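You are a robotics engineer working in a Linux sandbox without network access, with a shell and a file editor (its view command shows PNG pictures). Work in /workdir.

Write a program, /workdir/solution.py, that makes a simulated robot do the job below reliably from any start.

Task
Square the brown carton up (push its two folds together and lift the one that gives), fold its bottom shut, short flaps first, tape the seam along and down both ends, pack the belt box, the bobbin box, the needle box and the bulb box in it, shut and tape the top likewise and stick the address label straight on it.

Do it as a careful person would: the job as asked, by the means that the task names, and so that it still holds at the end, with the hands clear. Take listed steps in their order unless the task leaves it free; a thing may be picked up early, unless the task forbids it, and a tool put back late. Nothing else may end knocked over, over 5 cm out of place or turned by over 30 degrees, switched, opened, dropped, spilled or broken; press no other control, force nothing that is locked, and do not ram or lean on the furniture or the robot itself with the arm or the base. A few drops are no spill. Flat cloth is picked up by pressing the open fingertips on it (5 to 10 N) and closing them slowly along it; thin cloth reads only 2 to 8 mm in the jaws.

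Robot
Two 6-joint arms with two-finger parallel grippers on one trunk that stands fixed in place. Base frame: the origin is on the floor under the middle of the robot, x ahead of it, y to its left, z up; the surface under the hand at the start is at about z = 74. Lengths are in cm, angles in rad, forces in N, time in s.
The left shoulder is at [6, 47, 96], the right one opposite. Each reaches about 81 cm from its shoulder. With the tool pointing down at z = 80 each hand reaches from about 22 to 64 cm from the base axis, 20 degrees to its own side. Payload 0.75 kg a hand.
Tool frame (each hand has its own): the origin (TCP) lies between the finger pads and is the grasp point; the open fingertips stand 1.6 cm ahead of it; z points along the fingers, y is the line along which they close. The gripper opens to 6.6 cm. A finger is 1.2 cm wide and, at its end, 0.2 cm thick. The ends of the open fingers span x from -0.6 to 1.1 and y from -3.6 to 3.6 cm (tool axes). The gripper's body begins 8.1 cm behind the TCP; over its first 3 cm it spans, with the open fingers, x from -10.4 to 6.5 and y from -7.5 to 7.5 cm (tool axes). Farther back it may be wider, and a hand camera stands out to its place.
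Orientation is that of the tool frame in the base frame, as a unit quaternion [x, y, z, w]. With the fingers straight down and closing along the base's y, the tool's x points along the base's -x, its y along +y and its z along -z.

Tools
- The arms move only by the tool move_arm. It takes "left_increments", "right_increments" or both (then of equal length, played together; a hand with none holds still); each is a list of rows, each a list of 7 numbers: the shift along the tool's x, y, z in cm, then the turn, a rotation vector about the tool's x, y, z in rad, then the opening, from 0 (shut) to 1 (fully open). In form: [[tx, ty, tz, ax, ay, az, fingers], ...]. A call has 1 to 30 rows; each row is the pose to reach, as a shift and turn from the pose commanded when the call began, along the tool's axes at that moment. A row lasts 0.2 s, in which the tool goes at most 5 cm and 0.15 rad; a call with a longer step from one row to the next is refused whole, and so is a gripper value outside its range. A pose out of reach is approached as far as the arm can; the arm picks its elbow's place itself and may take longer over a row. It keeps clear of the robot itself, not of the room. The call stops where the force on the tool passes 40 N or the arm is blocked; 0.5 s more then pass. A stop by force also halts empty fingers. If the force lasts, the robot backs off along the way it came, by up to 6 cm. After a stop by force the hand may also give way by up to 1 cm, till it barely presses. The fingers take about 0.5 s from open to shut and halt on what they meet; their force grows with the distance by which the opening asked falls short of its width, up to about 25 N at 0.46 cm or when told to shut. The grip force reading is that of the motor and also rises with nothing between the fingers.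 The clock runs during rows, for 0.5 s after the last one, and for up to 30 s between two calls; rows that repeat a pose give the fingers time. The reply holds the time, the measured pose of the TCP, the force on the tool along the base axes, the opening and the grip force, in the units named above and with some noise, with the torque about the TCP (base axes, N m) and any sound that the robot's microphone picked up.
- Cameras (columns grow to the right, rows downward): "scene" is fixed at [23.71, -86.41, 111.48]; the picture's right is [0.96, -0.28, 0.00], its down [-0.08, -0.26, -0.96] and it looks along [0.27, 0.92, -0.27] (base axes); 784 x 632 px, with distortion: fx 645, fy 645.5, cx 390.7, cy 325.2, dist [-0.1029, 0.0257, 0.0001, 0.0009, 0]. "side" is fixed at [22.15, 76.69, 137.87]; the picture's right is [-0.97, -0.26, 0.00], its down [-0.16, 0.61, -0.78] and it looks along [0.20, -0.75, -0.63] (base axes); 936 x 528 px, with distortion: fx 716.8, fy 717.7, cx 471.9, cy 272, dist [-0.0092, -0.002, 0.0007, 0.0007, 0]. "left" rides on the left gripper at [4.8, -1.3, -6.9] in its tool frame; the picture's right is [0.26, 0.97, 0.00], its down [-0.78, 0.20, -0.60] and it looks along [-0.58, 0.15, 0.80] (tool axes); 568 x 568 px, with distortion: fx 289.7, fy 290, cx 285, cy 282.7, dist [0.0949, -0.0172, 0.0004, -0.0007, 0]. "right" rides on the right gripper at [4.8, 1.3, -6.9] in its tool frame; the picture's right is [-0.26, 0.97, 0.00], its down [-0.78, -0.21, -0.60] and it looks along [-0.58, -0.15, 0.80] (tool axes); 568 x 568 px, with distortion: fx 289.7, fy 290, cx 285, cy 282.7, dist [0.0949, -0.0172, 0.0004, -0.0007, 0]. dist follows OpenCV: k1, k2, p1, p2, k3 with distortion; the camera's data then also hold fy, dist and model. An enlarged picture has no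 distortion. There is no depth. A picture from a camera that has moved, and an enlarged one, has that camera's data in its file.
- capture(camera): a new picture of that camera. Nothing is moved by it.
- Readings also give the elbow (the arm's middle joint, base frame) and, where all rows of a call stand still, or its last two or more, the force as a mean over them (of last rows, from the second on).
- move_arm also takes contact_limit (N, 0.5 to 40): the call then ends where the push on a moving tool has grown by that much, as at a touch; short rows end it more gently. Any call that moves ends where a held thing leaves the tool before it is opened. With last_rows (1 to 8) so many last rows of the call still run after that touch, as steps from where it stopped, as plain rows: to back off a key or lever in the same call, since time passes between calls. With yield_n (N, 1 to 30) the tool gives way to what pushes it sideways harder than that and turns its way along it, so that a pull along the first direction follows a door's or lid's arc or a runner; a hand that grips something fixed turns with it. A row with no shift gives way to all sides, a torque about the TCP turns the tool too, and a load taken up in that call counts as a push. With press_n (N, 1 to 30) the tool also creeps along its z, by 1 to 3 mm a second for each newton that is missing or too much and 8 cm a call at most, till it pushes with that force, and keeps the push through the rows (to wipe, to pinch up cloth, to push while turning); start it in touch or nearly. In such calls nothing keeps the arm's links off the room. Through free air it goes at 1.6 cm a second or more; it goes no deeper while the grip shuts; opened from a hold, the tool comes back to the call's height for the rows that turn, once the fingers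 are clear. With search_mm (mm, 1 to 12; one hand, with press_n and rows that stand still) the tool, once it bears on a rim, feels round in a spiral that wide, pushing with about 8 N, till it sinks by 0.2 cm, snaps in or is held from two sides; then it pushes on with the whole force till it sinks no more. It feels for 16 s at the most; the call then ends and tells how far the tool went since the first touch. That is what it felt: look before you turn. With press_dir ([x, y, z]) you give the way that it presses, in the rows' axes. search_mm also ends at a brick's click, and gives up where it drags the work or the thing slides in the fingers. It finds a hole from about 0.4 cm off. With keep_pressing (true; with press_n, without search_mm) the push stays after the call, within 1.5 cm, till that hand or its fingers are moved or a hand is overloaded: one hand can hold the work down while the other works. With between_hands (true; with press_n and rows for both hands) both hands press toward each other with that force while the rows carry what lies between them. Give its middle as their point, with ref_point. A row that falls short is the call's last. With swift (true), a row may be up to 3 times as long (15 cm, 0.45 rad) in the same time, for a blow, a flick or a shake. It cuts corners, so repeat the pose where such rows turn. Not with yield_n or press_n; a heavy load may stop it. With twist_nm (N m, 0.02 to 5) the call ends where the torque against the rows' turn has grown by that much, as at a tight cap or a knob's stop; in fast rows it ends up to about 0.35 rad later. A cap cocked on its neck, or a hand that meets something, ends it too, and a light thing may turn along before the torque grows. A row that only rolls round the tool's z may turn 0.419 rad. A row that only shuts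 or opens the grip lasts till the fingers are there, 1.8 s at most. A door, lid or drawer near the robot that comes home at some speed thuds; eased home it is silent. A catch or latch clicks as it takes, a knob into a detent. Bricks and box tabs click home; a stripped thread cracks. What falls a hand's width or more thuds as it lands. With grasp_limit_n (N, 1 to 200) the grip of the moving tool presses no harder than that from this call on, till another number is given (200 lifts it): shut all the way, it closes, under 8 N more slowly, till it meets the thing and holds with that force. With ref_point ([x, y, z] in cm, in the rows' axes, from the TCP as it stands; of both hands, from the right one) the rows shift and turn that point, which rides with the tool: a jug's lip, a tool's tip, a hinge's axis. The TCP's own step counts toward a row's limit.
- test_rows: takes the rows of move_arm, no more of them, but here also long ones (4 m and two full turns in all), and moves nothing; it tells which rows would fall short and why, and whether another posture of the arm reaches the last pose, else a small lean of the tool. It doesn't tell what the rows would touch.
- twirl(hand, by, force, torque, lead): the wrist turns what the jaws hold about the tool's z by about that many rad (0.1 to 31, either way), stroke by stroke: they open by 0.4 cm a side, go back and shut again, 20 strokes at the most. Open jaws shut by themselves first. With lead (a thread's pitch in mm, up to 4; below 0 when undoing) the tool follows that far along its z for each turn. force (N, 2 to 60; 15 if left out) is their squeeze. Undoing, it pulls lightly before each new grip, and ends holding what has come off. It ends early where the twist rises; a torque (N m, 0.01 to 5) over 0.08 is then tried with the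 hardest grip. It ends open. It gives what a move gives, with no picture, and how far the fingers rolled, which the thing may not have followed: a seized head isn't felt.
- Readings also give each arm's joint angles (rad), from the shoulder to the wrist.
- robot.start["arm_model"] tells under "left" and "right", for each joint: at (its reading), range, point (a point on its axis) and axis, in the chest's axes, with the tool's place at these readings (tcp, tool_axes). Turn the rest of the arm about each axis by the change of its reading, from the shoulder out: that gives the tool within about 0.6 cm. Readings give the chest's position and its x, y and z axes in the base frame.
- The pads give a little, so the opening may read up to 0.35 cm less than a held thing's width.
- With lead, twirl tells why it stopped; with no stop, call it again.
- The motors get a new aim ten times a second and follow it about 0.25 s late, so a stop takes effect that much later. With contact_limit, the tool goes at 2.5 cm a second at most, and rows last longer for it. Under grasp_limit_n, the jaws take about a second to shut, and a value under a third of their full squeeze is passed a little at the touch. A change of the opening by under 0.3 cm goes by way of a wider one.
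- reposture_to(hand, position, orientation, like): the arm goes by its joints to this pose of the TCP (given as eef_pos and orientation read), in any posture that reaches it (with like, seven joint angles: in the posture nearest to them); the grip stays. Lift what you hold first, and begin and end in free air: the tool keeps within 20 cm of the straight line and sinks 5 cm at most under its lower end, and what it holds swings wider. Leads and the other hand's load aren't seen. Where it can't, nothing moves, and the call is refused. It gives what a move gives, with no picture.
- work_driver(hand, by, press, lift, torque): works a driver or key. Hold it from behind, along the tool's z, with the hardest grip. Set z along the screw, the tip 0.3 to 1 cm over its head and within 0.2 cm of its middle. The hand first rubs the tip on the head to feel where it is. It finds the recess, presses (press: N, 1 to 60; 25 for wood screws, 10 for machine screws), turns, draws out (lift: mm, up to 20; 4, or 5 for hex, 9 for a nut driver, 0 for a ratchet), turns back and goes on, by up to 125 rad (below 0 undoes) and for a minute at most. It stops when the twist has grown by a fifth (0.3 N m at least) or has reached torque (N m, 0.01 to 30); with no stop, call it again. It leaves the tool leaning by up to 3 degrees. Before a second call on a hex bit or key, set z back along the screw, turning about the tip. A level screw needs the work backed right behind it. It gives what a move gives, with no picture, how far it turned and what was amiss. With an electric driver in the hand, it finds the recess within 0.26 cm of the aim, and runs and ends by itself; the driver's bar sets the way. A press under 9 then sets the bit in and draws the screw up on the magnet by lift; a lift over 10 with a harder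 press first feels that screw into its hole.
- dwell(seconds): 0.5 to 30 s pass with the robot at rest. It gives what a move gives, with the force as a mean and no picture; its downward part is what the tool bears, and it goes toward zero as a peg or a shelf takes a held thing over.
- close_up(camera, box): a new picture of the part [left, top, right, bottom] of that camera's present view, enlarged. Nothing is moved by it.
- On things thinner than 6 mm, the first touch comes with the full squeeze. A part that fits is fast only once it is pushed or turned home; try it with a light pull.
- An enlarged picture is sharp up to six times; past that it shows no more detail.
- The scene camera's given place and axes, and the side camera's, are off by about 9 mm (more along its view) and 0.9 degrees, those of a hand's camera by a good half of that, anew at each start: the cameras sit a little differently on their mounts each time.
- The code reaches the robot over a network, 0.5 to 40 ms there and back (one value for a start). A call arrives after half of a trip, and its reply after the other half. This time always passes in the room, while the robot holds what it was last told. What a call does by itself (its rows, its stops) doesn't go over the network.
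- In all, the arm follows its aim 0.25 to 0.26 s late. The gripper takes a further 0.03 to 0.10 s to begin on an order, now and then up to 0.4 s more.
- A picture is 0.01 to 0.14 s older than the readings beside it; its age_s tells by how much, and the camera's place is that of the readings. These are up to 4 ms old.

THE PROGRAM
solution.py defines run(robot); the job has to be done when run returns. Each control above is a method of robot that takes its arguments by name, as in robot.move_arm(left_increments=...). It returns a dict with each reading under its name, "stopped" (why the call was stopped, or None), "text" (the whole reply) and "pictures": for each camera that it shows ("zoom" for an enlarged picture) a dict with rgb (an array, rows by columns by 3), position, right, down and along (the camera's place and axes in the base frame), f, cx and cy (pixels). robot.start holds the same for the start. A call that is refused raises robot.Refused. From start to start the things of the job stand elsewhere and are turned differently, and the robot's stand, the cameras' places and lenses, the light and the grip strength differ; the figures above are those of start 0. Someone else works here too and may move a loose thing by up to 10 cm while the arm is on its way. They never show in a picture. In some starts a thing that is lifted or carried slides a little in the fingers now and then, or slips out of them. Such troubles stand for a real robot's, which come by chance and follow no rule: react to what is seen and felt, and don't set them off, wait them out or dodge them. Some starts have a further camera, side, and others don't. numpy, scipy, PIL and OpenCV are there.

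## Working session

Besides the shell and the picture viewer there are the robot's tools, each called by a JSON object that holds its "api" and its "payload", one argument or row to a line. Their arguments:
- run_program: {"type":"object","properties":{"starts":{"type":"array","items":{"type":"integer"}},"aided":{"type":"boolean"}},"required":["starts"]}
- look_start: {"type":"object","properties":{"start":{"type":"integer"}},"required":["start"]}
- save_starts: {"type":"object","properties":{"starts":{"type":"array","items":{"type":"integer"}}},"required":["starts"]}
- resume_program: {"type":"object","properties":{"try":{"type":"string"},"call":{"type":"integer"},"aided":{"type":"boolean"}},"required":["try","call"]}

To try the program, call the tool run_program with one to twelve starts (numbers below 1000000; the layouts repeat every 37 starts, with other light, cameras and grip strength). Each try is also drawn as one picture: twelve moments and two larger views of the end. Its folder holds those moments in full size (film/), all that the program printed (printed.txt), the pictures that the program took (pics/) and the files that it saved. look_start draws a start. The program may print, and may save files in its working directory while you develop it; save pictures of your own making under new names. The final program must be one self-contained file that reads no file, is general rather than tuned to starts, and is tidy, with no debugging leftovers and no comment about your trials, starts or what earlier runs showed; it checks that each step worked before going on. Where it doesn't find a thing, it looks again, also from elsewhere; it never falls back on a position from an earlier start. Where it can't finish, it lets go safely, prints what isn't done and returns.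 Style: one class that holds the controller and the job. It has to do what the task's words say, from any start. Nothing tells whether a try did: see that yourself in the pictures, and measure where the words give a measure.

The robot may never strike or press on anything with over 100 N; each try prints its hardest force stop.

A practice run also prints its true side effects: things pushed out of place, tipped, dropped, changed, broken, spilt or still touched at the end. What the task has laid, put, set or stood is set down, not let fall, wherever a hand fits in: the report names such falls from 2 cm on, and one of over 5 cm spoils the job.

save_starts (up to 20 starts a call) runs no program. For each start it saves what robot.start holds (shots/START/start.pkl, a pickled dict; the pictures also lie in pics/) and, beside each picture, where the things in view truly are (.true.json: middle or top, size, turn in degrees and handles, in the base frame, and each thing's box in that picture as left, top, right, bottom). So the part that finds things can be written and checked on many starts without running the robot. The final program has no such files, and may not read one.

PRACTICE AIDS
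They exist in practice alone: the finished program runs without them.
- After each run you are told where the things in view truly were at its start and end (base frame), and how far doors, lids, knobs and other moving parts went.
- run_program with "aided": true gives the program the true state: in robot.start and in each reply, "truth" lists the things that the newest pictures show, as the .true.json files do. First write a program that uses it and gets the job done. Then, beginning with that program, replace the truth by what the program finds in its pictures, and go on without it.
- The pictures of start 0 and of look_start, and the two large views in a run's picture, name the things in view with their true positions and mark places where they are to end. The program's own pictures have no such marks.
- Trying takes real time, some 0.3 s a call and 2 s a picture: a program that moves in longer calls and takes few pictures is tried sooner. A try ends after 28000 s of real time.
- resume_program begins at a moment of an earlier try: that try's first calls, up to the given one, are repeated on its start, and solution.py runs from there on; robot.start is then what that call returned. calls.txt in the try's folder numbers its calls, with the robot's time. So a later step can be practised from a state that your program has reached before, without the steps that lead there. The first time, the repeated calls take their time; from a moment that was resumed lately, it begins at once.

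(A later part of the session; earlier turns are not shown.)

```bash
cd /workdir; sed -n 420,770p lib/job.py
```

```text
                      (12, 12, 20, doubt, 8, 8, 8, 8), views)
        self.note("carton", frame(x[:2], x[2]), shape(*x[3:]))
        self.say("standing", x)
        return self.carton()

    def tipping_grips(self, h, L, skew):
        """The roomiest ways to pinch the lying carton's upper flap, as numbers for on_upper_flap."""
        solids = self.around(L, lying_carton(skew))
        grips = [(skew, u, -OWN[h] * azimuth, roll, pitch)
                 for azimuth in (15, 25, 35, 45, 55, 65) for pitch in (8, 16, 24) for u in (0, -3, 3) for roll in (OWN[h], -OWN[h])]
        rooms = [min(self.rate(h, [L @ lying(skew) @ on_upper_flap(*grip, depth) for depth in (-1.5, 2.7)], touch=("carton",), opening=0.6, solids=solids), 1.2)
                 for grip in grips]
        return [grips[i] for i in np.argsort(np.negative(rooms), kind="stable")[:24] if rooms[i] > -0.9]

    def tipping_way(self, h, L, K, skew, grips):
        """A hand pinches the lying carton's upper flap and tips the carton up into the pose K."""
        parts, way = carton_parts(skew=skew), []
        for s, lift in zip((0, 0.17, 0.33, 0.5, 0.67, 0.83, 1, 1), (0, 1, 2.5, 3.5, 3.5, 2.8, 1.8, -0.3)):
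            T = blend(L @ lying(skew), K @ pose(np.zeros(3), rot(X * np.pi)), s)
            way.append(inv(L) @ shift(T, Z * (TABLE + lift - corners(placed(T, parts))[..., 2].min())))
        ways = ([shift(way[0] @ on_upper_flap(*grip, pitch, -1.5), Z * z) for z in (5, 0)]
                + [T @ on_upper_flap(*grip, pitch - k * (pitch > 8), 2.7) for k, T in enumerate(way)] + [way[-1] @ on_upper_flap(*grip, pitch - 7, -1.8)]
                for *grip, pitch in grips)
        return self.pick_way(h, L, ways, 1.0, ignore=("arm", "carton"), opening=0.6)

    def stand_up(self):
        """Tips the opened carton onto its top flaps."""
        if self.bound_for is not None:
            with suppress(Stuck):
                return self.find_standing(self.bound_for, self.places["carton"][3] + 5, 10)
            self.find_lying(leeway=(12, 12, 30, 10, 0.01))
        x = self.places["carton"]
        L, skew = frame(x[:2], x[2]), x[3]
        grips = {h: self.tipping_grips(h, L, skew) for h in HANDS}
        places = nearby([39, (L @ lying(skew))[1, 3], 90], np.arange(-2, 5, 2), np.arange(-4, 9, 3), np.arange(-20, 21, 10))
        (K, h), room = self.best([(shift(K, Z * UPSIDE_DOWN), h) for K in places for h in HANDS],
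                                 lambda o: self.room_for(placed(o[0], standing_carton(skew))) - 0.5,
                                 lambda o: min(self.bend_way(h, o[0], skew)[1] for h in HANDS),
                                 lambda o: self.tipping_way(o[1], L, o[0], skew, grips[o[1]])[1], enough=0.9)
        self.say("stand at", K[:2, 3], heading(K), h, room)
        self.park(HANDS[h == LEFT])
        L, ways = self.line_up(L, lambda h, L: self.tipping_way(h, L, K, skew, grips[h]), self.find_lying, {h: 0.6})
        way = list(L @ np.array(ways[h]))
        self.move(**{h: way[:2]}, speed=5)
        self.creep(h, blend(way[1], way[2], 0.25), way[2])
        self.move(grip={h: 0}, hold=2, grasp_limit_n=200)
        self.mark("pinch")
        self.lift("carton", BOARD, **{h: way[2:-1]})
        self.bound_for = K
        self.move(**{h: way[3:-1]}, turn=0.5)
        self.mark("stood")
        self.release(**{h: 0.6})
        self.move(**{h: way[-1]})
        self.find_standing(K, skew=skew + 5, doubt=10)

    def bend_grips(self, h, K, skew, slant, roll, lift=0):
        """A pinch on a long flap, near the corner that is sharp at first."""
        s, f = OWN[h], rad(skew)
        return K @ tip([s * (6.3 + 7.5 * np.cos(f)), s * (7.5 * np.sin(f) + BOARD / 2), -LEDGE - 3.2 + lift],
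                       axes(-Z - X * s * np.tan(rad(slant)), Y * roll))

    def bend_way(self, h, K, skew, goal=None):
        """From above the flap down to it, and on till the carton is bent far past square at the goal."""
        goal = K if goal is None else goal
        path = [(K, skew, 4.5), (K, skew, 0)] + [(blend(K, goal, s), skew + (BENT - skew) * s, 0) for s in (0.2, 0.4, 0.6, 0.8, 1) if goal is not K]
        ways = [[inv(K) @ self.bend_grips(h, T, f, slant, roll, lift) for T, f, lift in path]
                for slant in (25, 33, 40) for roll in (-OWN[h], OWN[h])]
        return self.pick_way(h, K, ways, ignore=("arm", "carton"), opening=0.5)

    def square_up(self):
        """Pinches both long flaps and pushes the folds on, far past square, so that the carton springs back to square."""
        for attempt in range(4):
            K, skew = self.carton(), self.places["carton"][3]
            if skew > 85:
                return
            goal, room = self.best([shift(T, Z * self.level) for T in nearby([38, -3, 70], np.arange(-3, 7, 3), np.arange(-18, 13, 3), np.arange(-20, 41, 10))],
                                   lambda T: min(self.room_for(placed(blend(K, T, s), standing_carton(skew + (BENT - skew) * s))) for s in (0.5, 1)) - 0.5,
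                                   *[lambda T, h=h: self.slide_way(h, T, T)[1] for h in HANDS],
                                   *[lambda T, h=h: self.bend_way(h, K, skew, T)[1] for h in HANDS], enough=1.2)
            self.say("bend at", goal[:2, 3], heading(goal), room)
            K, ways = self.line_up(K, lambda h, K: self.bend_way(h, K, skew, goal), lambda: self.find_standing(skew=skew, doubt=4), {LEFT: 0.55, RIGHT: 0.55})
            ways = {h: list(K @ np.array(way)) for h, way in ways.items()}
            self.move(**{h: ways[h][:2] for h in HANDS}, speed=6)
            self.move(grip={LEFT: 0, RIGHT: 0}, hold=2, grasp_limit_n=200)
            self.mark("pinched")
            self.lift("carton", BOARD, **{h: ways[h][1:] for h in HANDS})
            tips = {h: [apply(T, [0, 0, TIP]) for T in ways[h][1:]] for h in HANDS}
            toward = [unit(a - b) for a, b in zip(tips[LEFT], tips[RIGHT])]
            pushes = {h: [self.push(h, T, -OWN[h] * u * force) for T, u, force in zip(ways[h][1:], toward, (0, 2, 3.5, 5, 7, 10))] for h in HANDS}
            self.move(**{h: pushes[h][1:] for h in HANDS}, speed=5, hold=2)
            self.mark("bent")
            self.say("tips apart", self.tips_apart(), np.linalg.norm(tips[LEFT][-1] - tips[RIGHT][-1]))
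            self.call("dwell", seconds=20)
            grips = {h: inv(self.bend_grips(h, goal, BENT, 0, 1)) @ ways[h][-1] for h in HANDS}
            back = {h: [self.bend_grips(h, goal, f, 0, 1) @ grips[h] for f in (120, 105, 90)] for h in HANDS}
            self.move(**back, speed=6, hold=1)
            self.release(left=0.55, right=0.55)
            self.move(**{h: shift(back[h][-1], Z * 5) for h in HANDS})
            self.find_standing(goal, skew=88, doubt=8)
            self.mark("square")
        raise Stuck("the carton does not stay square")

    def slide_way(self, h, K, goal, lifted=True):
        """A pinch on a short flap, from above it to where the carton is set down."""
        s, steps = OWN[h], [(0, 4.5), (0, 0), *[(share, 0.8 * lifted) for share in np.linspace(0, 1, 5)], (1, -0.2), (1, 4.5)]
        ways = [[inv(K) @ shift(blend(K, goal, share), Z * z) @ tip([s * HALF[SHORT], 0, HINGE[SHORT] + 4.5], axes(-Z + Y * s * np.tan(rad(slant)), X * roll))
                 for share, z in steps] for slant in (10, 22, 35, 0, -12) for roll in (-s, s)]
        return self.pick_way(h, K, ways, ignore=("arm", "carton"), opening=0.55)

    def slide(self, goal):
        """Takes the open carton by its short flaps and carries it just over the table; where only one hand reaches, that drags it."""
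        for attempt in range(7):
            K = self.carton()
            if span(K, goal, 1.3, 0.08) < 1:
                return
            hands = [h for h in HANDS if self.slide_way(h, K, K)[1] > -1] or HANDS
            shares = (1, 0.7, 0.5, 0.3) if len(hands) == 2 else (0.4, 0.2)
            stop = self.best([blend(K, goal, share) for share in shares], *[lambda T, h=h: self.slide_way(h, K, T)[1] for h in hands], enough=0.6)[0]
            K, ways = self.line_up(K, lambda h, K: self.slide_way(h, K, stop, len(hands) - 1), self.find_standing, dict.fromkeys(hands, 0.55))
            ways = {h: list(K @ np.array(way)) for h, way in ways.items()}
            self.move(**{h: ways[h][:2] for h in hands}, speed=6)
            self.move(grip=dict.fromkeys(hands, 0), hold=2, grasp_limit_n=200)
            self.lift("carton", BOARD, **{h: ways[h][1:-1] for h in hands})
            self.move(**{h: ways[h][2:-1] for h in hands}, speed=7, turn=0.45, hold=1)
            self.mark("carried")
            self.release(**dict.fromkeys(hands, 0.55))
            self.move(**{h: ways[h][-1] for h in hands})
            self.find_standing(stop)
        raise Stuck("the carton does not get to its place")

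    # ---- shutting and taping

    def short_way(self, h, K):
        ways = [[shift(on_short_flap(h, 0, slant, 1.8), Z * z) for z in (2.8, 0)] + [on_short_flap(h, a, slant) for a in SHORT_STEPS]
                for slant in (9, 13, 17)]
        return self.pick_way(h, K, ways, ignore=("arm", "carton"), opening=0)

    def long_way(self, h, K):
        start = self.upper[LONG]
        way = [on_long_flap(h, K, start, gap) for gap in (4, 2)] + [on_long_flap(h, K, a) for a in np.linspace(start, 90, 8)]
        return self.pick_way(h, K, [list(inv(K) @ np.array(way))], ignore=("arm", "carton"), opening=0)

    def tape_room(self, K, turns=(0,)):
        """The hands' room for taping, with the carton turned by each of some angles."""
        ways = [[K @ frame((0, 0), turn) @ gun_at(*at) @ inv(GUN_HELD) for at in TAPE_WAY] for turn in turns]
        return min(*[self.rate(RIGHT, way, ("arm", "carton", "gun"), opening=0.3, load=gun_spheres(GUN_HELD)) for way in ways],
                   self.rate(LEFT, [beside_seam(K, 3), beside_seam(K)], ("arm", "carton"), opening=0))

    def work_place(self):
        """Where the hands can shut and tape the carton; the empty one turns a little while its flaps are folded."""
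        K, parts, closed = self.carton(), standing_carton(90, self.upper, self.feet), standing_carton(90, (90, 90), 90)
        places = [shift(T, Z * self.level) for T in nearby([37.5, -11, 147], np.arange(-4.5, 8, 1.5), np.arange(-4.5, 17, 1.5), np.arange(-15, 22, 3))]
        goal, room = self.best(places, lambda T: self.tape_room(T, (0,) if self.feet else (-7, 2)),
                               lambda T: self.label_grip(T, self.around(T, closed))[1] + 0.3 if self.feet else np.inf,
                               *[lambda T, h=h, way=way: way(h, T)[1] for h in HANDS for way in (self.short_way, self.long_way)],
                               lambda T: self.hold_way(LEFT, T)[1], lambda T: min(self.room_for(placed(blend(K, T, s), parts)) for s in (0.5, 1)),
                               *[lambda T, h=h: self.slide_way(h, T, T)[1] for h in HANDS], enough=1.3)
        self.say("work at", goal[:2, 3], heading(goal), room)
        return goal

    def to_work(self):
        self.slide(self.work_place())

    def fold(self, K, kind, ways, angles, force):
        """Both hands shut their fingers and follow their ways, pushing two flaps through these angles."""
        self.move(**{h: K @ ways[h][0] for h in HANDS}, grip={LEFT: 0, RIGHT: 0}, hold=1)
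        pushes = {h: [self.push(h, K @ T, -(K @ flap(kind, OWN[h] * (1 - 2 * kind), a))[:3, 1] * np.interp(a, [angles[0], 40 + angles[0] / 2, angles[-1]], [0, 2, force]))
                      for T, a in zip(ways[h][2:], angles)] for h in HANDS}
        self.move(**{h: [K @ ways[h][1]] + pushes[h] for h in HANDS}, speed=6, hold=1)
        short = max(self.tip_at(h)[2] - apply(K @ ways[h][-1], Z * TIP)[2] for h in HANDS)
        self.say("fold short by", short)
        return short < 1.6

    def fold_short_flaps(self):
        """Presses both short flaps deep into the carton and holds them there, so that they spring back to level."""
        K, ways = self.line_up(self.carton(), self.short_way, self.find_standing, {LEFT: 0.7, RIGHT: 0.7})
        if not self.fold(K, SHORT, ways, SHORT_STEPS, 3.5):
            raise Stuck("they do not go down")
        self.mark("short 155")
        self.call("dwell", seconds=20)
        self.move(**{h: [shift(K @ ways[h][i], Z * z) for i, z in ((-2, 0), (-3, 0.3), (-5, 0.8), (-7, 1), (-8, 6))] for h in HANDS})
        self.expect_flaps(90, self.upper[LONG])
        self.mark("short free")

    def fold_long_flaps(self):
        """Shuts both long flaps and holds them, so that they spring back to a low roof only."""
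        K, ways = self.line_up(self.carton(), self.long_way, self.find_standing, {LEFT: 0.7, RIGHT: 0.7})
        if not self.fold(K, LONG, ways, np.linspace(self.upper[LONG], 90, 8), 7):
            raise Stuck("they do not go down")
        self.mark("long 90")
        self.call("dwell", seconds=20)
        self.move(**{h: [on_long_flap(h, K, a, gap) for a, gap in ((90, 0.3), (70, 0.5), (50, 1), (45, 3))] for h in HANDS})
        self.expect_flaps(90, ROOF)
        self.mark("long free")
        self.move(grip={LEFT: 0.7, RIGHT: 0.7}, hold=1)
        if self.tape_room(self.find_standing()) < -1:
            self.carry(self.work_place())

    def gun_way(self, h, G):
        """From above the handle down to it; the hand is turned a little where its wrist would be at its stop."""
        ways = [[shift(GUN_GRIP, Z * z) @ pose(np.zeros(3), rot(Z * rad(turn))) for z in (9, 0, 21)] for turn in (0, 2, -2, 4, -4, 6, -6, 8, -8)]
        return self.best(ways, lambda way: self.rate(h, G @ np.array(way), ("arm", "gun", "table"), opening=0.8), enough=0.2)

    def take_gun(self):
        """Lifts the gun by its handle; it swings down in the jaws till the handle's end rests against the palm."""
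        x = self.places["tape gun"]
        G, ways = self.line_up(frame(x[:2], x[2], GUN_HEIGHT), self.gun_way,
                               lambda: self.find_gun([self.look(RIGHT)], self.places["tape gun"], (12, 12, 30)), {RIGHT: 0.8})
        P = G @ self.gun_way(RIGHT, G)[0][1]
        if self.gun_home is None or span(G, self.gun_home, 3.5, 0.25) > 1:
            self.gun_home = G
        self.move(right=[shift(P, Z * 6), shift(P, Z * 2.5)])
        self.creep(RIGHT, shift(P, Z * 1.2), P)
        self.move(grip={RIGHT: 0}, hold=3, grasp_limit_n=200)
        self.mark("gun grip")
        self.lift("tape gun", GUN_WIDTH, right=[P])
        self.way_back, self.gun_out, self.held = {}, True, GUN_HELD
        self.forget("gun")
        self.move(right=shift(P, Z * 21), speed=6, hold=4)
        self.load[RIGHT] = gun_spheres(self.held)
        self.mark("gun up")
        if not self.has_gun():
            raise Stuck("it slipped from the jaws")

    def has_gun(self):
        return self.gun_out and self.gap(RIGHT) > GUN_WIDTH - 0.8

    def hold_way(self, h, K):
        ways = [[astride(np.eye(4), height, pitch, turn) for height in (7, 0)] for turn in (0, -8, 8) for pitch in (52, 58)]
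        return self.pick_way(h, K, ways, ignore=("arm", "carton"), opening=1)

    def hold_flaps(self):
        """Presses both long flaps down with the open left fingers."""
        K, ways = self.line_up(self.carton(), self.hold_way, self.find_standing, {LEFT: 1.0})
        above, down = K @ np.array(ways[LEFT])
        self.move(left=[above] + [self.push(LEFT, blend(above, down, s), -force * Z) for s, force in ((0.55, 1), (1, 10), (1, 16))], speed=5, hold=2)
        self.expect_flaps(90, 90)
        self.mark("held")
        self.say("held at", self.tip_at(LEFT)[2] - self.level - TOP)
        if self.tip_at(LEFT)[2] > self.level + TOP + 1.6:
            raise Stuck("the flaps do not go down")

    def sight_gun(self):
        """Measures with the left camera how the gun sits in the right jaws."""
        view = self.look(LEFT)
        view["pose"] = inv(self.at(RIGHT)) @ view["pose"]

        def held(x):
            return pose(x[:3], rot(rad(x[3:]))) @ GUN_HELD

        x, tally = fit_outline([view, dict(view, colour="red", part=1)], lambda x: placed(held(x), GUN_BODY), np.zeros(6),
                               [0.6, 0.1, 0.6, 2, 8, 2], "red or orange", reaches=(40, 24, 14, 8, 5, 4))
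        self.held = held(x)
        self.load[RIGHT] = gun_spheres(self.held)
        self.say("gun", x, tally.tolist())

    def roll(self, K, *steps, sway=np.eye(4), speed=4):
        """Leads the roller through steps of place, height, the gun's angle, and the push along the seam and down."""
        way = []
        for along, height, angle, ahead, down in (np.r_[step, 0, 0][:5] for step in steps):
            G = K @ gun_at(along, height, angle) @ sway
            T = self.within_reach(RIGHT, G @ inv(self.held), apply(G, ROLLER))
            way.append(self.push(RIGHT, T, K[:3, 0] * ahead - Z * down, apply(self.held, ROLLER)))
        self.move(right=way, speed=speed, turn=0.4)
        miss = apply(self.at(RIGHT) @ self.held, ROLLER) - apply(G, ROLLER)
        if np.linalg.norm(miss) > 5 or abs(self.gap(RIGHT) - GUN_WIDTH) > 0.5:
            raise Stuck("the gun has shifted in the jaws")

    def lay(self, K, rips, approach, stroke, retreat, sway=np.eye(4)):
        """Rolls a stretch of tape on; where the roll is not heard to unwind, it goes over it again, harder and a little to one side."""
        self.heard = []
        for side, more in ((0, 1), (0, 1.25), (-0.9, 1.25), (0.9, 1.25)):
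            T = K @ pose(Y * side)
            self.roll(T, *approach, sway=sway, speed=7)
            self.settle(RIGHT)
            self.mark("approach")
            self.roll(T, *[(*step[:3], *np.multiply(step[3:], more)) for step in stroke], sway=sway)
            self.mark("stroke")
            if self.heard.count("rip") >= rips:
                return T
            self.say("no rips at", side, stroke[0])
            self.roll(T, *retreat, sway=sway)
        return K

    def wall_angle(self, K, height):
        """The angle that points the gun as squarely at the near end as the hand has room for; the jaws are then twisted least."""
        ways = {angle: [K @ gun_at(WALL - depth, height, angle) @ BRACED @ inv(self.held) for depth in (0, 2)] for angle in range(78, 55, -2)}
        return self.best(ways, lambda angle: self.rate(RIGHT, ways[angle], ("arm", "carton")), enough=0.7)[0]

    def tape(self):
        """Rolls the tape up the far end, along the seam and down the near end, and cuts it; a hard push would buckle the gun in the jaws."""
        K, top = self.carton() @ pose(-Y * 0.3), ROLLER_RADIUS
        G = K @ gun_at(-15, 2.5, -10)
        self.travel(RIGHT, self.within_reach(RIGHT, G @ inv(self.held), apply(G, ROLLER)), pace=0.6, margin=1)
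        self.sight_gun()
        self.lay(K, 1, [(-15.5, 0, -15), (-15, -5, -20)],
                 [(-WALL, -5, -20, 2), (-WALL, -5, -20, 7.5), (-WALL, -0.7, -20, 7.5), (-WALL, 0.5, -20, 4)], [(-WALL, 0.5, -20), (-15, 0.5, -20)])
        self.roll(K, (-WALL, 1, -20), (-WALL - 0.3, top + 1.5, -10))
        T = self.lay(K @ pose(Y * 0.2), 2, [(-9.8, top + 1.5, 0)], [(-9.8, top, 0, 0, 5.5), (-2.5, top, 6, 0, 5.5)], [(-2.5, top + 1.5, 6)])
        self.move(left=shift(self.goal(LEFT), Z * 7))
        self.travel(LEFT, beside_seam(K, 3), opening=0, margin=1)
        self.move(left=self.push(LEFT, beside_seam(K), -12 * Z), speed=5)
        self.roll(T, (2, top, 12, 0, 4.5), (10.3, top, 15, 0, 4.5))
        self.mark("at 10")
        self.roll(T, (11.8, top, 36, 0, 4), (WALL, top + 0.5, 48))
        down = [(height, self.wall_angle(K, height)) for height in (0.6, -2, -4, -5.6)]
        self.say("angles", down)
        self.lay(K @ pose(-Y * 0.3), 1, [(WALL + 1.2, top + 0.7, 55), (WALL + 1.2, *down[0])], [(WALL, *down[0], -3), *[(WALL, *step, -4.4) for step in down[1:]]],
                 [(WALL + 1.2, *down[-1]), (WALL + 1.2, *down[0])], BRACED)
        self.cut(K)
        self.move(left=shift(self.goal(LEFT), Z * 7))

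    def cut(self, K):
        """Tips the gun back and draws it away from the near end till the tape is heard to snap."""
        self.heard = []
        self.roll(K, (WALL, -5.6, 62), (WALL, -6, 50), (WALL + 2, -6.5, 30), (18, -5, 22), speed=6)
        for at in ((19, 1, 15), (19, 5, 10), (22, 5, 10)):
            if "snap" not in self.heard:
                self.roll(K, at, speed=6)
        self.mark("cut")

    def lowering_way(self, G):
        """The way that sets the gun's head down and lowers the handle, which swings back in the jaws, till the gun lies at G."""
        R, pad = (G @ GUN_GRIP)[:3, :3], np.array([0, 0, 1.0])
        sag = np.arcsin(-(R @ self.held[:3, 0])[2])
        grips = [apply(turn_about(G, apply(G, GUN_NOSE), G[:3, 1] * a) @ inv(self.held), pad) for a in np.linspace(sag, 0, 6)]
        arc = [pose(np.maximum(p - R @ pad, [-99, -99, TABLE + TIP + 0.6]), R) for p in grips]
        return [shift(arc[0], Z * 4), *arc, shift(arc[-1], Z * 10)]

    def return_gun(self):
        """Puts the gun back as near to its place as the arm can."""
        if not self.has_gun():
            return
        places = [self.gun_home @ T for T in nearby([-1, 0, 0], (-1.5, 0, 1.5), (-1.5, 0, 1.5), np.arange(-15, 16, 3))]
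        G = self.best(places, lambda G: self.rate(RIGHT, self.lowering_way(G), ("arm", "gun", "table"), opening=0.8, load=np.zeros((0, 4))), enough=0.3)[0]
        way = self.lowering_way(G)
        self.travel(RIGHT, way[0], pace=0.6, margin=1)
        self.settle(RIGHT)
        self.mark("over its place")
        self.move(right=way[1:-1], speed=5, hold=1)
        self.mark("laid")
        self.release(right=0.8)
        self.gun_out = False
        self.move(right=way[-1])
        self.find_gun([self.look(RIGHT)], np.r_[G[:2, 3], heading(G)], (6, 6, 20))

    def check_tape(self):
        """Looks at both ends and along the seam: everywhere the colour must differ from that of the board beside it."""
        def blueness(view, F, along, across):
            uv = project(view, apply(F, np.array(grid(along + np.linspace(-0.5, 0.5, 5), across, (0,)))[:, :3]))
            red, _, blue = view["rgb"][tuple(uv[sample(view["hidden"], uv, 1, 0) == 0].round().astype(int).T[::-1])].T
```

```bash
cd /workdir; sed -n 770,1100p lib/job.py
```

```text
            red, _, blue = view["rgb"][tuple(uv[sample(view["hidden"], uv, 1, 0) == 0].round().astype(int).T[::-1])].T
            return np.median(blue / (red + 1.0)) if len(red) > 10 else np.nan

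        self.park(LEFT)
        K = self.find_standing()
        faces = [(h, K @ pose([OWN[h] * END, 0, TOP - 2.7], axes(X * OWN[h], Y)), (-1.3, 1.3)) for h in (RIGHT, LEFT)]
        for h, F, bare in faces + [(LEFT, K @ pose(Z * TOP), np.linspace(-9.7, 9.7, 7))]:
            views = []
            while len(bare):
                if len(views) == 3:
                    self.say("bare", h, F[2, 2].round(), np.array(bare))
                    raise Stuck("a stretch of the seam is bare")
                views.append(self.look_from(h, apply(F, [np.mean(bare), 0, 0]), 29, views, F[:3, 2]))
                bare = [spot for spot in bare if not abs(blueness(views[-1], F, spot, np.linspace(-1.3, 1.3, 6))
                                                         - blueness(views[-1], F, spot, np.r_[-6:-3.9:0.5, 4:6.1:0.5])) > 0.08]

    # ---- turning over and packing

    def carrying_way(self, K, goal):
        """The poses of the carton's middle on its way just over the table, each with the angle by which it has turned over."""
        start, end = (shift(T, Z * (CLASP - T[2, 3])) for T in (K, goal))
        return [(T, 0) for T in (start, *(shift(blend(start, end, s), Z * 1.8) for s in np.linspace(0, 1, 5)), shift(end, -Z * 0.3))]

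    def turning_way(self, K, goal, height, sense, lag=0):
        """The like from upside down to upright."""
        start, end = (shift(T, Z * (CLASP - T[2, 3])) for T in (K, goal))
        high = frame([np.clip(goal[0, 3], 35.5, 40), goal[1, 3]], 180, height)
        steps = ([(start, 0)] + [(blend(shift(start, Z * 3), high, s), 0) for s in (0, 0.33, 0.67)] + [(high, a) for a in range(0, 180, 15)]
                 + [(T, 180 + lag) for T in (high, blend(high, shift(end, Z * 3), 0.5), shift(end, Z * 3), shift(end, -Z * 0.3))])
        return [(T @ pose(np.zeros(3), rot(Y * rad(a * sense))), a) for T, a in steps]

    def clasp_slant(self, h, steps, slants=(0, 12, 24, 34)):
        """The slant at which a hand has most room from beside a long wall to it and along with the carton, and that room."""
        def way(slant):
            return [on_wall(h, T, a, slant, gap) for (T, a), gap in [(steps[0], 2.5), *((step, 0) for step in steps), (steps[-1], 2.5)]]

        return self.best(slants, lambda slant: self.rate(h, way(slant), ("arm", "carton"), opening=float(h == LEFT)), enough=1.2)

    def clasped_parts(self):
        return placed(pose(Z * (self.level - CLASP)), standing_carton(90, self.upper, self.feet))

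    def clasp_ratings(self, steps):
        """How to rate an option for which steps(option) gives the clasped carton's poses."""
        parts = self.clasped_parts()
        return (*[lambda option, h=h: self.clasp_slant(h, steps(option))[1] for h in HANDS],
                lambda option: min(self.room_for(placed(T, parts)) for T, _ in steps(option)[1:]) - 0.5)

    def clasp(self, steps):
        """Takes the carton between the open left and the shut right fingers; steps(K) gives its way from K on."""
        def choose(h, K):
            way = steps(K)
            slant, room = self.clasp_slant(h, way)
            return [inv(K) @ on_wall(h, *way[0], slant, 2.5)], room

        K = self.line_up(self.carton(), choose, self.find_standing, {LEFT: 1.0, RIGHT: 0.0})[0]
        way = steps(K)
        self.slants = {h: self.clasp_slant(h, way)[0] for h in HANDS}
        for force in (0, 8):
            self.bear(way[:1], force)
        self.mark("clasped")
        return K, way

    def bear(self, steps, force):
        """Leads the clasped carton on, with the hands pressing toward each other."""
        self.move(**{h: [self.push(h, on_wall(h, T, a, self.slants[h]), T[:3, 1] * OWN[h] * force) for T, a in steps] for h in HANDS}, hold=1)

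    def unclasp(self, way, goal):
        for force in (7, 0):
            self.bear(way[-1:], force)
        self.mark("down")
        self.move(**{h: [shift(on_wall(h, *way[-1], self.slants[h], 2.5), Z * z) for z in (0, 3)] for h in HANDS})
        self.find_standing(goal)

    def carry(self, goal):
        """Moves the carton when its short flaps cannot be pinched any more."""
        way = self.clasp(lambda K: self.carrying_way(K, goal))[1]
        self.bear(way[1:-1], 14 if self.feet else 9)
        self.unclasp(way, goal)

    def packing_place(self, places=None):
        """Where the left hand can reach both the boxes and the inside of the upright carton, and its room there."""
        places = places or [shift(T, Z * UPRIGHT) for T in nearby([36, -2, 185], np.arange(-6, 5, 2), np.arange(-10, 11, 2), np.arange(-20, 31, 10))]
        spread, grips = standing_carton(90, (0, SPREAD), 90), {name: self.box_grips(name) for name in BOXES}
        goal, room = self.best(places, lambda K: self.room_for(placed(K, spread)) - 0.5,
                               *[lambda K, name=name: self.box_ways(name, K, grips[name], spread)[1] + 0.55 for name in BOXES],
                               *[lambda K, h=h: min(self.slide_way(h, K, K)[1], self.spread_way(h, K)[1]) for h in HANDS], enough=1.0)
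        self.say("pack at", goal[:2, 3], heading(goal), room)
        return goal, room

    def sight_turn(self, T):
        """By how many degrees the clasped carton is turned past the pose T."""
        view, parts = self.look("scene"), self.clasped_parts()
        fits = [fit_outline([view], lambda x: placed(T @ pose(x[:3], rot(rad(x[3:]))), parts), [0, 0, 0, 0, angle, 0], [1, 1, 1, 4, 20, 4], "brown")
                for angle in (0, -30, 30, -60, 60)]
        x, tally = max(fits, key=lambda fit: fit[1][0] @ [2, -1])
        self.say("turn", x, tally)
        return x[4]

    def turn_over(self):
        """Brings the carton to where the hands have room, lifts it between them and turns it upright."""
        ends = [self.packing_place()[0], *(frame(xy, 180, UPRIGHT) for xy in ((36, -2), (37, -6), (37, 2)))]
        turns = [(end, height, sense) for end in ends for height in (91, 94) for sense in (1, -1)]

        def plan(K):
            return self.best(turns, *self.clasp_ratings(lambda turn: self.turning_way(K, *turn)), enough=0.9)

        K = self.carton()
        if plan(K)[1] < 0.7:
            places = [shift(T, Z * self.level) for T in nearby([36.5, -6, 168], np.arange(-3, 4, 1.5), np.arange(-6, 7, 3), np.arange(-16, 17, 8))]
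            goal, room = self.best(places, *self.clasp_ratings(lambda T: self.carrying_way(K, T)), lambda T: plan(T @ frame((0, 0), -5))[1], enough=0.9)
            self.say("carry to", goal[:2, 3], heading(goal), room)
            self.carry(goal)
        K, way = self.clasp(lambda K: self.turning_way(K, *plan(K)[0]))
        (goal, height, sense), room = plan(K)
        self.say("turn", goal[:2, 3], height, sense, room, self.slants)
        self.bear(way[1:5], 9)
        self.bear(way[4:-3], 14)
        self.mark("turned")
        lag, upright = 0, way[-4][0]
        for attempt in range(2):
            behind = -sense * self.sight_turn(upright)
            if abs(behind) < 12:
                break
            ways = {more: self.turning_way(K, goal, height, sense, more) for more in lag + behind * np.array([1, 0.7, 0.4, 0])}
            lag = self.best(ways, lambda more: self.clasp_slant(LEFT, ways[more][-4:], [self.slants[LEFT]])[1], enough=0.3)[0]
            way = ways[lag]
            self.bear(way[-4:-3], 14)
            self.mark("caught up")
        self.bear(way[-3:-1], 14)
        self.level, self.feet, self.upper = UPRIGHT, 90, (0, 0)
        self.unclasp(way, goal)

    def in_frame(self, T, way, room):
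        return list(inv(T) @ np.array(way)), room

    def spread_way(self, h, K):
        steps = [(25, 4), (25, 0), (0, 0), (-25, 0), (-50, 0), (-75, 0), (-45, 0), (-15, 0), (-10, 6)]
        ways = [[tip(apply(flap(LONG, -OWN[h], angle), [0, -0.5, 5.5]) + Z * z, lean(90 * OWN[h] + turn, pitch)) for angle, z in steps]
                for pitch in (55, 62) for turn in (0, 15, -15)]
        return self.pick_way(h, K, ways, ignore=("arm", "carton"), opening=0)

    def spread_flaps(self):
        """Moves the carton to where it can be packed, and bends both long flaps outward to make room for the hand."""
        goal, room = self.packing_place()
        if self.packing_place([self.carton()])[1] < room - 0.5:
            self.slide(goal)
        for attempt in range(3):
            K, ways = self.line_up(self.carton(), self.spread_way, self.find_standing, {LEFT: 0.7, RIGHT: 0.7})
            ways = {h: list(K @ np.array(way)) for h, way in ways.items()}
            self.move(**{h: ways[h][0] for h in HANDS}, grip={LEFT: 0, RIGHT: 0}, hold=1)
            self.move(**{h: ways[h][1:6] for h in HANDS}, hold=10)
            self.mark("spread")
            self.move(**{h: ways[h][6:] for h in HANDS})
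            self.expect_flaps(0, SPREAD)
            self.park(RIGHT)
            self.move(grip={LEFT: 1.0})
            self.find_standing()
            if self.places["carton"][[5, 7]].max() < SPREAD + 10:
                return
        raise Stuck("the carton's flaps do not stay spread")

    def box_grips(self, name):
        """The grips that have room at a box, each with its way down to it."""
        (length, width, height), x = BOXES[name][1], self.places[name]
        B = frame(x[:2], x[2], TRAY_FLOOR + height / 2)
        grips = [tip([offset, 0, height / 2 - 1.25], lean(0, pitch)) for offset in (0, 0.8, 1.6, -0.8) for pitch in (76, 70, 64, 83, 90)]
        options = [(grip, [shift(B @ frame((0, 0), turn) @ grip, Z * z) for z in (6, 3, 0)]) for grip in grips for turn in (0, 180, 172, 188)]
        return [option for option in options if self.rate_pick(name, option[1], self.around(np.eye(4), {})) > -1.5]

    def rate_pick(self, name, way, solids):
        return self.rate(LEFT, way, ("arm", name), opening=(BOXES[name][1][1] + 1.6) / FULL_GAP, touch=("tray", "table"), solids=solids)

    def box_ways(self, name, K, grips, carton=None):
        """A grip, the way down to a box and the way down to its slot in the carton."""
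        (length, width, height), (slot, floor) = BOXES[name][1], SLOTS[name]
        solids = self.solids if carton is None else self.around(K, carton)
        seat = pose([slot, 0, floor + height / 2 - UPRIGHT], rot(-Y * rad(7) * np.sign(slot)) @ rot(Z * np.pi / 2))
        options = ((grip, pick, [K @ shift(seat @ grip, [0, side, z]) for z in np.linspace(TABLE + 19.5 - floor, 0, 7)])
                   for side in (0, 0.6, 1.2) for grip, pick in grips)
        return self.best(options, lambda o: self.rate(LEFT, o[2], ("arm", *BOXES), opening=(width + 0.8) / FULL_GAP, solids=solids),
                         lambda o: self.rate_pick(name, o[1], solids), enough=0.8)

    def pack_box(self, name):
        length, width, height = BOXES[name][1]

        def find():
            return self.find_box(name, self.glances(LEFT), self.places[name], (12, 12, 30))

        def choose(h, B):
            option, room = self.box_ways(name, self.carton(), self.box_grips(name))
            if option is None:
                raise Stuck("the hand has no room at it")
            return self.in_frame(B, option[1], room)

        self.line_up(find(), choose, find, {LEFT: 1.0})
        (grip, pick, place), room = self.box_ways(name, self.carton(), self.box_grips(name))
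        self.say(name, "room", room, self.places[name])
        self.travel(LEFT, pick[0], margin=1)
        self.move(left=pick[1], grip={LEFT: min((width + 1.6) / FULL_GAP, 1)})
        self.creep(LEFT, blend(pick[1], pick[2], 0.6), pick[2])
        self.move(grip={LEFT: 0}, hold=4, grasp_limit_n=14)
        self.mark("gripped", [LEFT])
        self.lift(name, width, left=pick[::-1])
        self.forget(name)
        self.load[LEFT] = np.c_[apply(inv(grip), np.outer((-1, 0, 1), X * (length - width) / 2)), np.full(3, width / 2 + 0.3)]
        self.move(left=pick[0])
        self.travel(LEFT, place[0], margin=1.5)
        self.confirm_carton()
        self.settle(LEFT)
        self.move(left=place[1:-1])
        self.creep(LEFT, blend(place[-2], place[-1], 0.6))
        self.move(left=self.push(LEFT, place[-1], -2 * Z), speed=3, hold=1)
        if self.gap(LEFT) < width - 0.8:
            raise Stuck("it slipped from the jaws")
        self.release(left=(width + 0.6) / FULL_GAP)
        self.move(left=place[-2::-1], speed=12)
        self.move(grip={LEFT: 1.0})
        self.boxes("up")

    def confirm_carton(self):
        """Looks from afar whether the carton still stands where it was measured."""
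        K, place, solids = self.carton(), self.places["carton"], self.solids
        if span(K, self.find_standing(hands=(RIGHT,)), 2, 0.14) > 1:
            raise Stuck("the carton has been moved")
        self.places["carton"], self.solids = place, solids

    def check_box(self, name):
        """Looks for a box's colour inside the carton."""
        K, views = self.find_standing(), [self.look(LEFT)]
        while (colour_map(views[-1], BOXES[name][0]) * silhouette(views[-1], [apply(K, CUBE * [*HALF, HINGE[SHORT]])])).sum() < 700:
            if len(views) == 3:
                raise Stuck("it is not there")
            views.append(self.look_from(LEFT, K[:3, 3], 24, views))

    # ---- the label

    def peel_way(self, L, grip, solids=None):
        """From before the label's overhang to it, and up and back with it."""
        ways = [[label_at(BITE - LABEL[0] / 2 + ahead, z, pitch) @ grip for ahead, z in ((-4, 1), (-2.2, 0), (0, 0), (0, 0.8), (-1.5, 3), (-4, 11))]
                for pitch in (32, 38, 26, 44)]
        return self.pick_way(RIGHT, L, ways, 1.0, touch=("feeder",), opening=0.5, solids=solids)

    def label_way(self, K, grip, solids=None):
        """The way that lands the label's free end on the carton first, and then draws the fingers out from under it."""
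        free = LABEL[0] - BITE
        steps = [(LABEL[0] / 2 - free * np.cos(a), free * np.sin(a) + z) for a, z in zip(rad([43, 43, 36, 24, 12, 7]), (3, 0, 0, 0, 0, 0))]
        ways = [[K @ LABEL_SPOT @ label_at(*step, pitch) @ grip for step in steps + [(-6, 1.8), (-8, 2.4), (-8, 6)]] for pitch in (32, 38, 44)]
        return self.pick_way(RIGHT, np.eye(4), ways, 1.0, touch=("carton",), opening=0.2, solids=solids, load=np.zeros((0, 4)))

    def label_grip(self, K, solids=None):
        """The grip on the label that leaves the hand most room at both the feeder and the carton, and that room."""
        L = frame(self.places["address label"][:2], self.places["address label"][2], LABEL_HEIGHT)
        grips = [tip([BITE - LABEL[0] / 2, 0, 0], lean(turn, 0, roll)) for turn in (0, 12, -12, 24, -24, 36, -36) for roll in (90, -90)]
        return self.best(grips, lambda grip: self.peel_way(L, grip, solids)[1], lambda grip: self.label_way(K, grip, solids)[1], enough=1.0)

    def take_label(self):
        """Pinches the label's overhang and draws it off the feeder."""
        self.park(LEFT)
        x = self.places["address label"]
        above = self.look_from(RIGHT, [*x[:2], LABEL_HEIGHT])
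        L = self.find_label([above, self.look("scene")], x, (12, 12, 30))
        grip = self.label_grip(self.carton())[0]
        L, ways = self.line_up(L, lambda h, L: self.peel_way(L, grip),
                               lambda: self.find_label([self.look(RIGHT), above], self.places["address label"], (12, 12, 30)), {RIGHT: 0.8})
        way = list(L @ np.array(ways[RIGHT]))
        self.say("label", self.places["address label"], grip[:3, 2])
        self.move(right=way[1], grip={RIGHT: 0.45}, speed=5)
        self.creep(RIGHT, blend(way[1], way[2], 0.6), way[2])
        self.move(right=way[3], grip={RIGHT: 0}, speed=1.5, hold=3, grasp_limit_n=200)
        self.mark("label pinched")
        self.move(right=way[4:], speed=4)
        self.held = inv(grip)
        self.load[RIGHT] = np.c_[apply(self.held, [(x, y, -1 - x / 4) for x in (-4, 0, 4.5) for y in (-2.8, 2.8)]), np.full(6, 1.5)]
        self.mark("label up")

    def sight_label(self):
        """Measures with the left camera how the label sits in the right jaws."""
        T, views = self.at(RIGHT) @ self.held, []
        for attempt in range(3):
            views.append(self.look_from(LEFT, T[:3, 3], 26, views, T[:3, 2]))
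            x, tally = fit_outline(views[-1:], lambda x: placed(T @ frame(x[:2], x[2]), hanging_label(x[3])), [0, 0, 0, 14], [0.7, 0.7, 6, 4], "white",
                                   reaches=(40, 24, 14, 8, 5, 4))
            self.say("label in hand", x, tally)
            if tally[0, 0] > max(0.65 * tally[0, 1], 20):
                self.held = self.held @ frame(x[:2], x[2])
                return
        raise Stuck("the label is not in the jaws")

    def lay_label(self):
        """Lays the label on the carton's top, along the seam; the left hand holds the carton while the right one lets go."""
        self.travel(RIGHT, self.label_way(self.carton(), inv(self.held))[0][0], margin=1.5, pace=0.5)
        self.sight_label()
        K = self.find_standing()
        self.load[RIGHT] = np.zeros((0, 4))
        way = self.label_way(K, inv(self.held))[0]
        self.move(right=way[0], speed=4)
        self.settle(RIGHT)
        self.creep(RIGHT, *way[1:6])
        self.mark("label laid")
        pin = self.best([[beside_seam(K, z, along) for z in (3, 0)] for along in (-2, -5, 1, 3)],
                        lambda way: self.rate(LEFT, way, ("carton",), opening=0))[0]
        self.travel(LEFT, pin[0], opening=0, margin=1)
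        self.move(left=self.push(LEFT, pin[1], -12 * Z), speed=5)
        self.release(right=0.18)
        self.move(right=way[6:], speed=3)
        self.mark("label free")
        self.move(left=shift(pin[0], Z * 3))
        self.park(LEFT)

    def press_label(self):
        """Finds the label on the carton and presses it on all over, with the open and with the shut fingers."""
        spot = self.carton() @ LABEL_SPOT
        views = [self.look_from(RIGHT, spot[:3, 3]), self.look("scene")]
        x = self.find("address label", RIGHT, lambda: placed(pose(Z * (spot[2, 3] - LABEL_HEIGHT)), LABEL_SHAPE), "white",
                      np.r_[spot[:2, 3], heading(spot)], (6, 6, 30), views)
        spot = frame(x[:2], x[2], spot[2, 3])
        self.say("label off by", (inv(self.find_standing() @ LABEL_SPOT) @ spot)[:2, 3], heading(inv(self.carton() @ LABEL_SPOT) @ spot))
        rows = [[tip([along, 0, 1.2], lean(turn, pitch)) for along in np.linspace(-4.6, 4.6, 5)] for pitch in (65, 55, 75, 45) for turn in (0, 180)]
        dabs = spot @ np.array(self.pick_way(RIGHT, spot, rows, touch=("carton",), opening=0.75)[0])
        self.travel(RIGHT, shift(dabs[0], Z * 2), opening=0.75, margin=1.5)
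        for opening, row in ((0.75, dabs), (0, dabs[::-1])):
            self.move(grip={RIGHT: opening}, hold=2)
            self.move(right=[P for T in row for P in (T, *(self.push(RIGHT, shift(T, -Z * 1.2), -force * Z) for force in (9, 10)), T)], speed=5)
        self.move(right=shift(dabs[0], Z * 5))
        self.park(RIGHT)
        self.mark("label stuck")

    def say(self, *words):
        print(*words)
```

```bash
cd /workdir; grep -n -E "^== |Could not|no rips|bare|rip|snap" runs/100_start28/log.txt | cut -c1-170 | sed -n 1,110p; tail -30 runs/100_start29/log.txt | cut -c1-200
```

```text
1:== 1 find the things #61
17:== 2 ease the carton's creases #115
34:Could not push its folds together: the carton fell flat again.
47:== 2 ease the carton's creases #184
64:== 3 push its folds together #217
72:== 4 stand it up #239
84:== 5 square it #264
96:== 6 move the carton to shut its bottom #299
103:== 7 fold the short bottom flaps #317
111:== 8 fold the long bottom flaps #336
112:gun grip #344 l: tip [40.4 -5.3 97.5] err [ 0.   0.2 -0.3] F [ 4. -5. -4.] g 4.65 r: tip [ 36.6 -40.6  74.5] err [-0.1 -0.1 -0.1] F [-3.  1.  3.] g 2.21
113:   T gun grip [33.4, -16.4, 86.6]y-36.0t90 bbf:53 fbf:53 lbf:94 rbf:90 rw:89
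117:== 9 take the tape gun #349
122:== 10 hold the bottom shut #356
129:   ! 369 ['heard: rip']
134:   ! 379 ['heard: rip, rip, rip']
137:   ! 385 ['heard: rip, rip, rip, rip']
142:   ! 395 ['heard: rip']
146:   ! 398 ['heard: rip']
149:   ! 402 ['heard: snap']
152:== 11 tape the bottom #405
157:== 12 put the tape gun back #419
159:== 13 check the bottom's tape #430
171:== 14 turn the carton over #452
178:== 15 spread its flaps #468
180:gripped #478 l: tip [50.1 27.2 76. ] err [-0.1  0.2 -0.2] F [-2.  1.  3.] g 4.87
181:   T gripped [37.0, -9.8, 79.2]y-173.0t90 bbf:90 btf:-36 ftf:-36 lbf:93
186:== 16 pack the belt box #494
188:== 17 see the belt box in the carton #499
190:gripped #511 l: tip [41.7 28.9 75.8] err [-0.   0.  -0.1] F [ 3. -1.  3.] g 4.45
191:   T gripped [37.1, -9.7, 79.2]y-173.0t90 bbf:90 btf:-36 ftf:-36 lbf:90
197:== 18 pack the bobbin box #527
199:== 19 see the bobbin box in the carton #532
201:gripped #548 l: tip [31.4 33.4 75.4] err [-0.3  0.2 -0.2] F [-4.  1.  4.] g 3.92
202:   T gripped [37.7, -9.8, 79.2]y-173.0t90 bbf:90 btf:-36 ftf:-36 lbf:90 rbf:90 rw:90
207:== 20 pack the needle box #564
209:== 21 see the needle box in the carton #569
211:gripped #584 l: tip [31.4 24.8 76.4] err [-0.1  0.2 -0.2] F [-2.  0.  4.] g 3.28
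212:   T gripped [37.7, -9.8, 79.2]y-173.0t90 bbf:90 btf:-36 ftf:-36 lbf:90 rbf:90 rw:90
217:== 22 pack the bulb box #600
219:== 23 see the bulb box in the carton #605
230:== 24 move the carton to shut its top #621
237:== 25 fold the short top flaps #635
245:== 26 fold the long top flaps #653
246:gun grip #660 l: tip [41.1 -6.  90. ] err [-0.   0.3 -0.6] F [ 4. -6. -4.] g 4.59 r: tip [ 37.  -39.5  74.6] err [ 0.1  0.1 -0. ] F [3. 0. 4.] g 2.16
247:   T gun grip [33.1, -16.9, 79.2]y141.0t90 bbf:90 btf:53 ftf:53 ltf:94 rtf:93 rw:90
251:== 27 take the tape gun #665
256:== 28 hold the top shut #675
260:   ! 685 ['heard: rip, snap, rip']
264:   ! 688 ['heard: snap, rip']
269:   ! 698 ['heard: rip, rip, rip']
272:   ! 704 ['heard: rip, rip, rip, rip']
277:   ! 714 ['heard: rip']
283:   no rips at -0.5 (12.549999999999999, -1.2, 57, -4.2)
284:   ! 720 ['heard: snap, rip']
292:   ! 734 ['heard: snap']
295:== 29 tape the top #737
300:== 30 put the tape gun back #750
302:   bare left 0.0 [1.3]
303:Could not check the top's tape: a stretch of the seam is bare.
306:gun grip #776 l: tip [ 32.8  36.1 103. ] err [-0.2  0.2 -0. ] F [ 3. -2.  2.] g 6.61 r: tip [ 36.8 -39.5  74.5] err [ 0.   0.2 -0.1] F [-1. -1.  4.] g 2.16
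307:   T gun grip [33.0, -16.7, 79.2]y141.0t90 bbf:90 fbf:90 ftf:90 lbf:90 ltf:94
311:== 27 take the tape gun #781
316:== 28 hold the top shut #788
320:   ! 798 ['heard: rip']
324:   ! 801 ['heard: snap, rip']
329:   ! 811 ['heard: rip, rip, rip']
332:   ! 817 ['heard: rip, rip, rip, rip']
337:   ! 827 ['heard: rip']
341:   ! 830 ['heard: rip, snap, rip']
344:   ! 834 ['heard: snap']
347:== 29 tape the top #837
352:== 30 put the tape gun back #851
354:== 31 check the top's tape #862
360:== 32 take the address label #880
367:== 33 lay it on the carton #900
372:== 34 press it on #918
   work at [ 34.5 -12.5] 132.0 0.93
   standing [  36.    -1.3 -174.3   91.8    0.5  -34.8   -0.4  -31.4]
   gaps [0.25, 0.25]
carried #618 l: tip [26.9 -4.  88.8] err [-0.2 -0.   0.5] F [-2.  3.  5.] g 0.25 r: tip [ 41.7 -21.   88.1] err [-0.5 -0.5 -0.2] F [4. 4. 2.] g 0.23
   MOVED belt box #612..619 by [ -3.6 -13.7   0. ] tilt 8
   MOVED bobbin box #612..619 by [-1.3 -7.6  0. ] tilt 9
   MOVED needle box #612..619 by [ -1.8 -10.7   0. ] tilt 3
   MOVED bulb box #612..619 by [ -1.7 -10.9   0. ] tilt 3
   T carried [29.6, -17.9, 79.2]y130.0t90 btf:-36 ftf:-34 lbf:90 rbf:90 rw:87
   standing [ 34.3 -12.4 130.3  91.9  -0.1 -32.7  -0.6 -34.5]
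== 24 move the carton to shut its top #625
   standing [ 34.5 -12.4 130.   92.4  -1.9 -32.7   0.6 -33.9]
   fold short by 0.09
short 155 #633 l: tip [28.1 -5.8 80.6] err [ 0.9 -0.3  0.7] F [-5. 12.  4.] g 0.0 r: tip [ 40.9 -18.9  80.5] err [-0.6  1.   0.2] F [-11.  -4.   4.] g 0.0
   T short 155 [29.6, -17.9, 79.2]y130.0t90 bbf:90 fbf:90 lbf:90 ltf:153 rbf:90 rtf:156 rw:87
short free #636 l: tip [30.2 -7.3 93. ] err [0.  0.1 0. ] F [-1.  0. -4.] g 0.0 r: tip [ 38.8 -17.6  93. ] err [ 0.  -0.1  0. ] F [ 0.  1. -5.] g 0.0
   T short free [29.6, -17.8, 79.2]y130.0t90 btf:-36 ftf:-34 lbf:90 ltf:95 rbf:90 rtf:95 rw:87
== 25 fold the short top flaps #638
   standing [ 34.4 -12.4 128.9  93.3  90.  -36.   90.  -35.1]
   fold short by 0.89
long 90 #645 l: tip [ 37.1 -10.8  85.6] err [ 1.  -0.9  3.1] F [-4.  6. 15.] g 0.0 r: tip [ 32.4 -14.   85.2] err [0.5 0.6 1.6] F [-0. -1. 18.] g 0.0
   T long 90 [29.7, -17.9, 79.2]y130.0t90 bbf:90 btf:90 fbf:90 ftf:90 ltf:95 rtf:95 rw:87
long free #648 l: tip [39.  -8.5 89.7] err [ 0.1  0.2 -0.7] F [ 0. -2. -6.] g 0.0 r: tip [ 29.8 -15.8  90.6] err [-0.1  0.1  0.1] F [ 6.  6. -5.] g 0.0
   T long free [29.7, -17.9, 79.2]y130.0t90 bbf:90 btf:53 fbf:90 ftf:53 ltf:94 rtf:95 rw:88
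   standing [ 34.5 -12.6 129.2  91.6  90.   54.   90.   54. ]
   work at [ 34.5 -12.5] 132.0 0.93
Could not fold the long top flaps: the hands have no room to work.
   at 653 ['fold_long_flaps:615', 'carry:853', 'clasp:832', 'line_up:234']
   T trouble [29.7, -17.9, 79.2]y130.0t90 bbf:90 btf:53 fbf:90 ftf:53 ltf:94 rtf:95 rw:88
real 1404s
```

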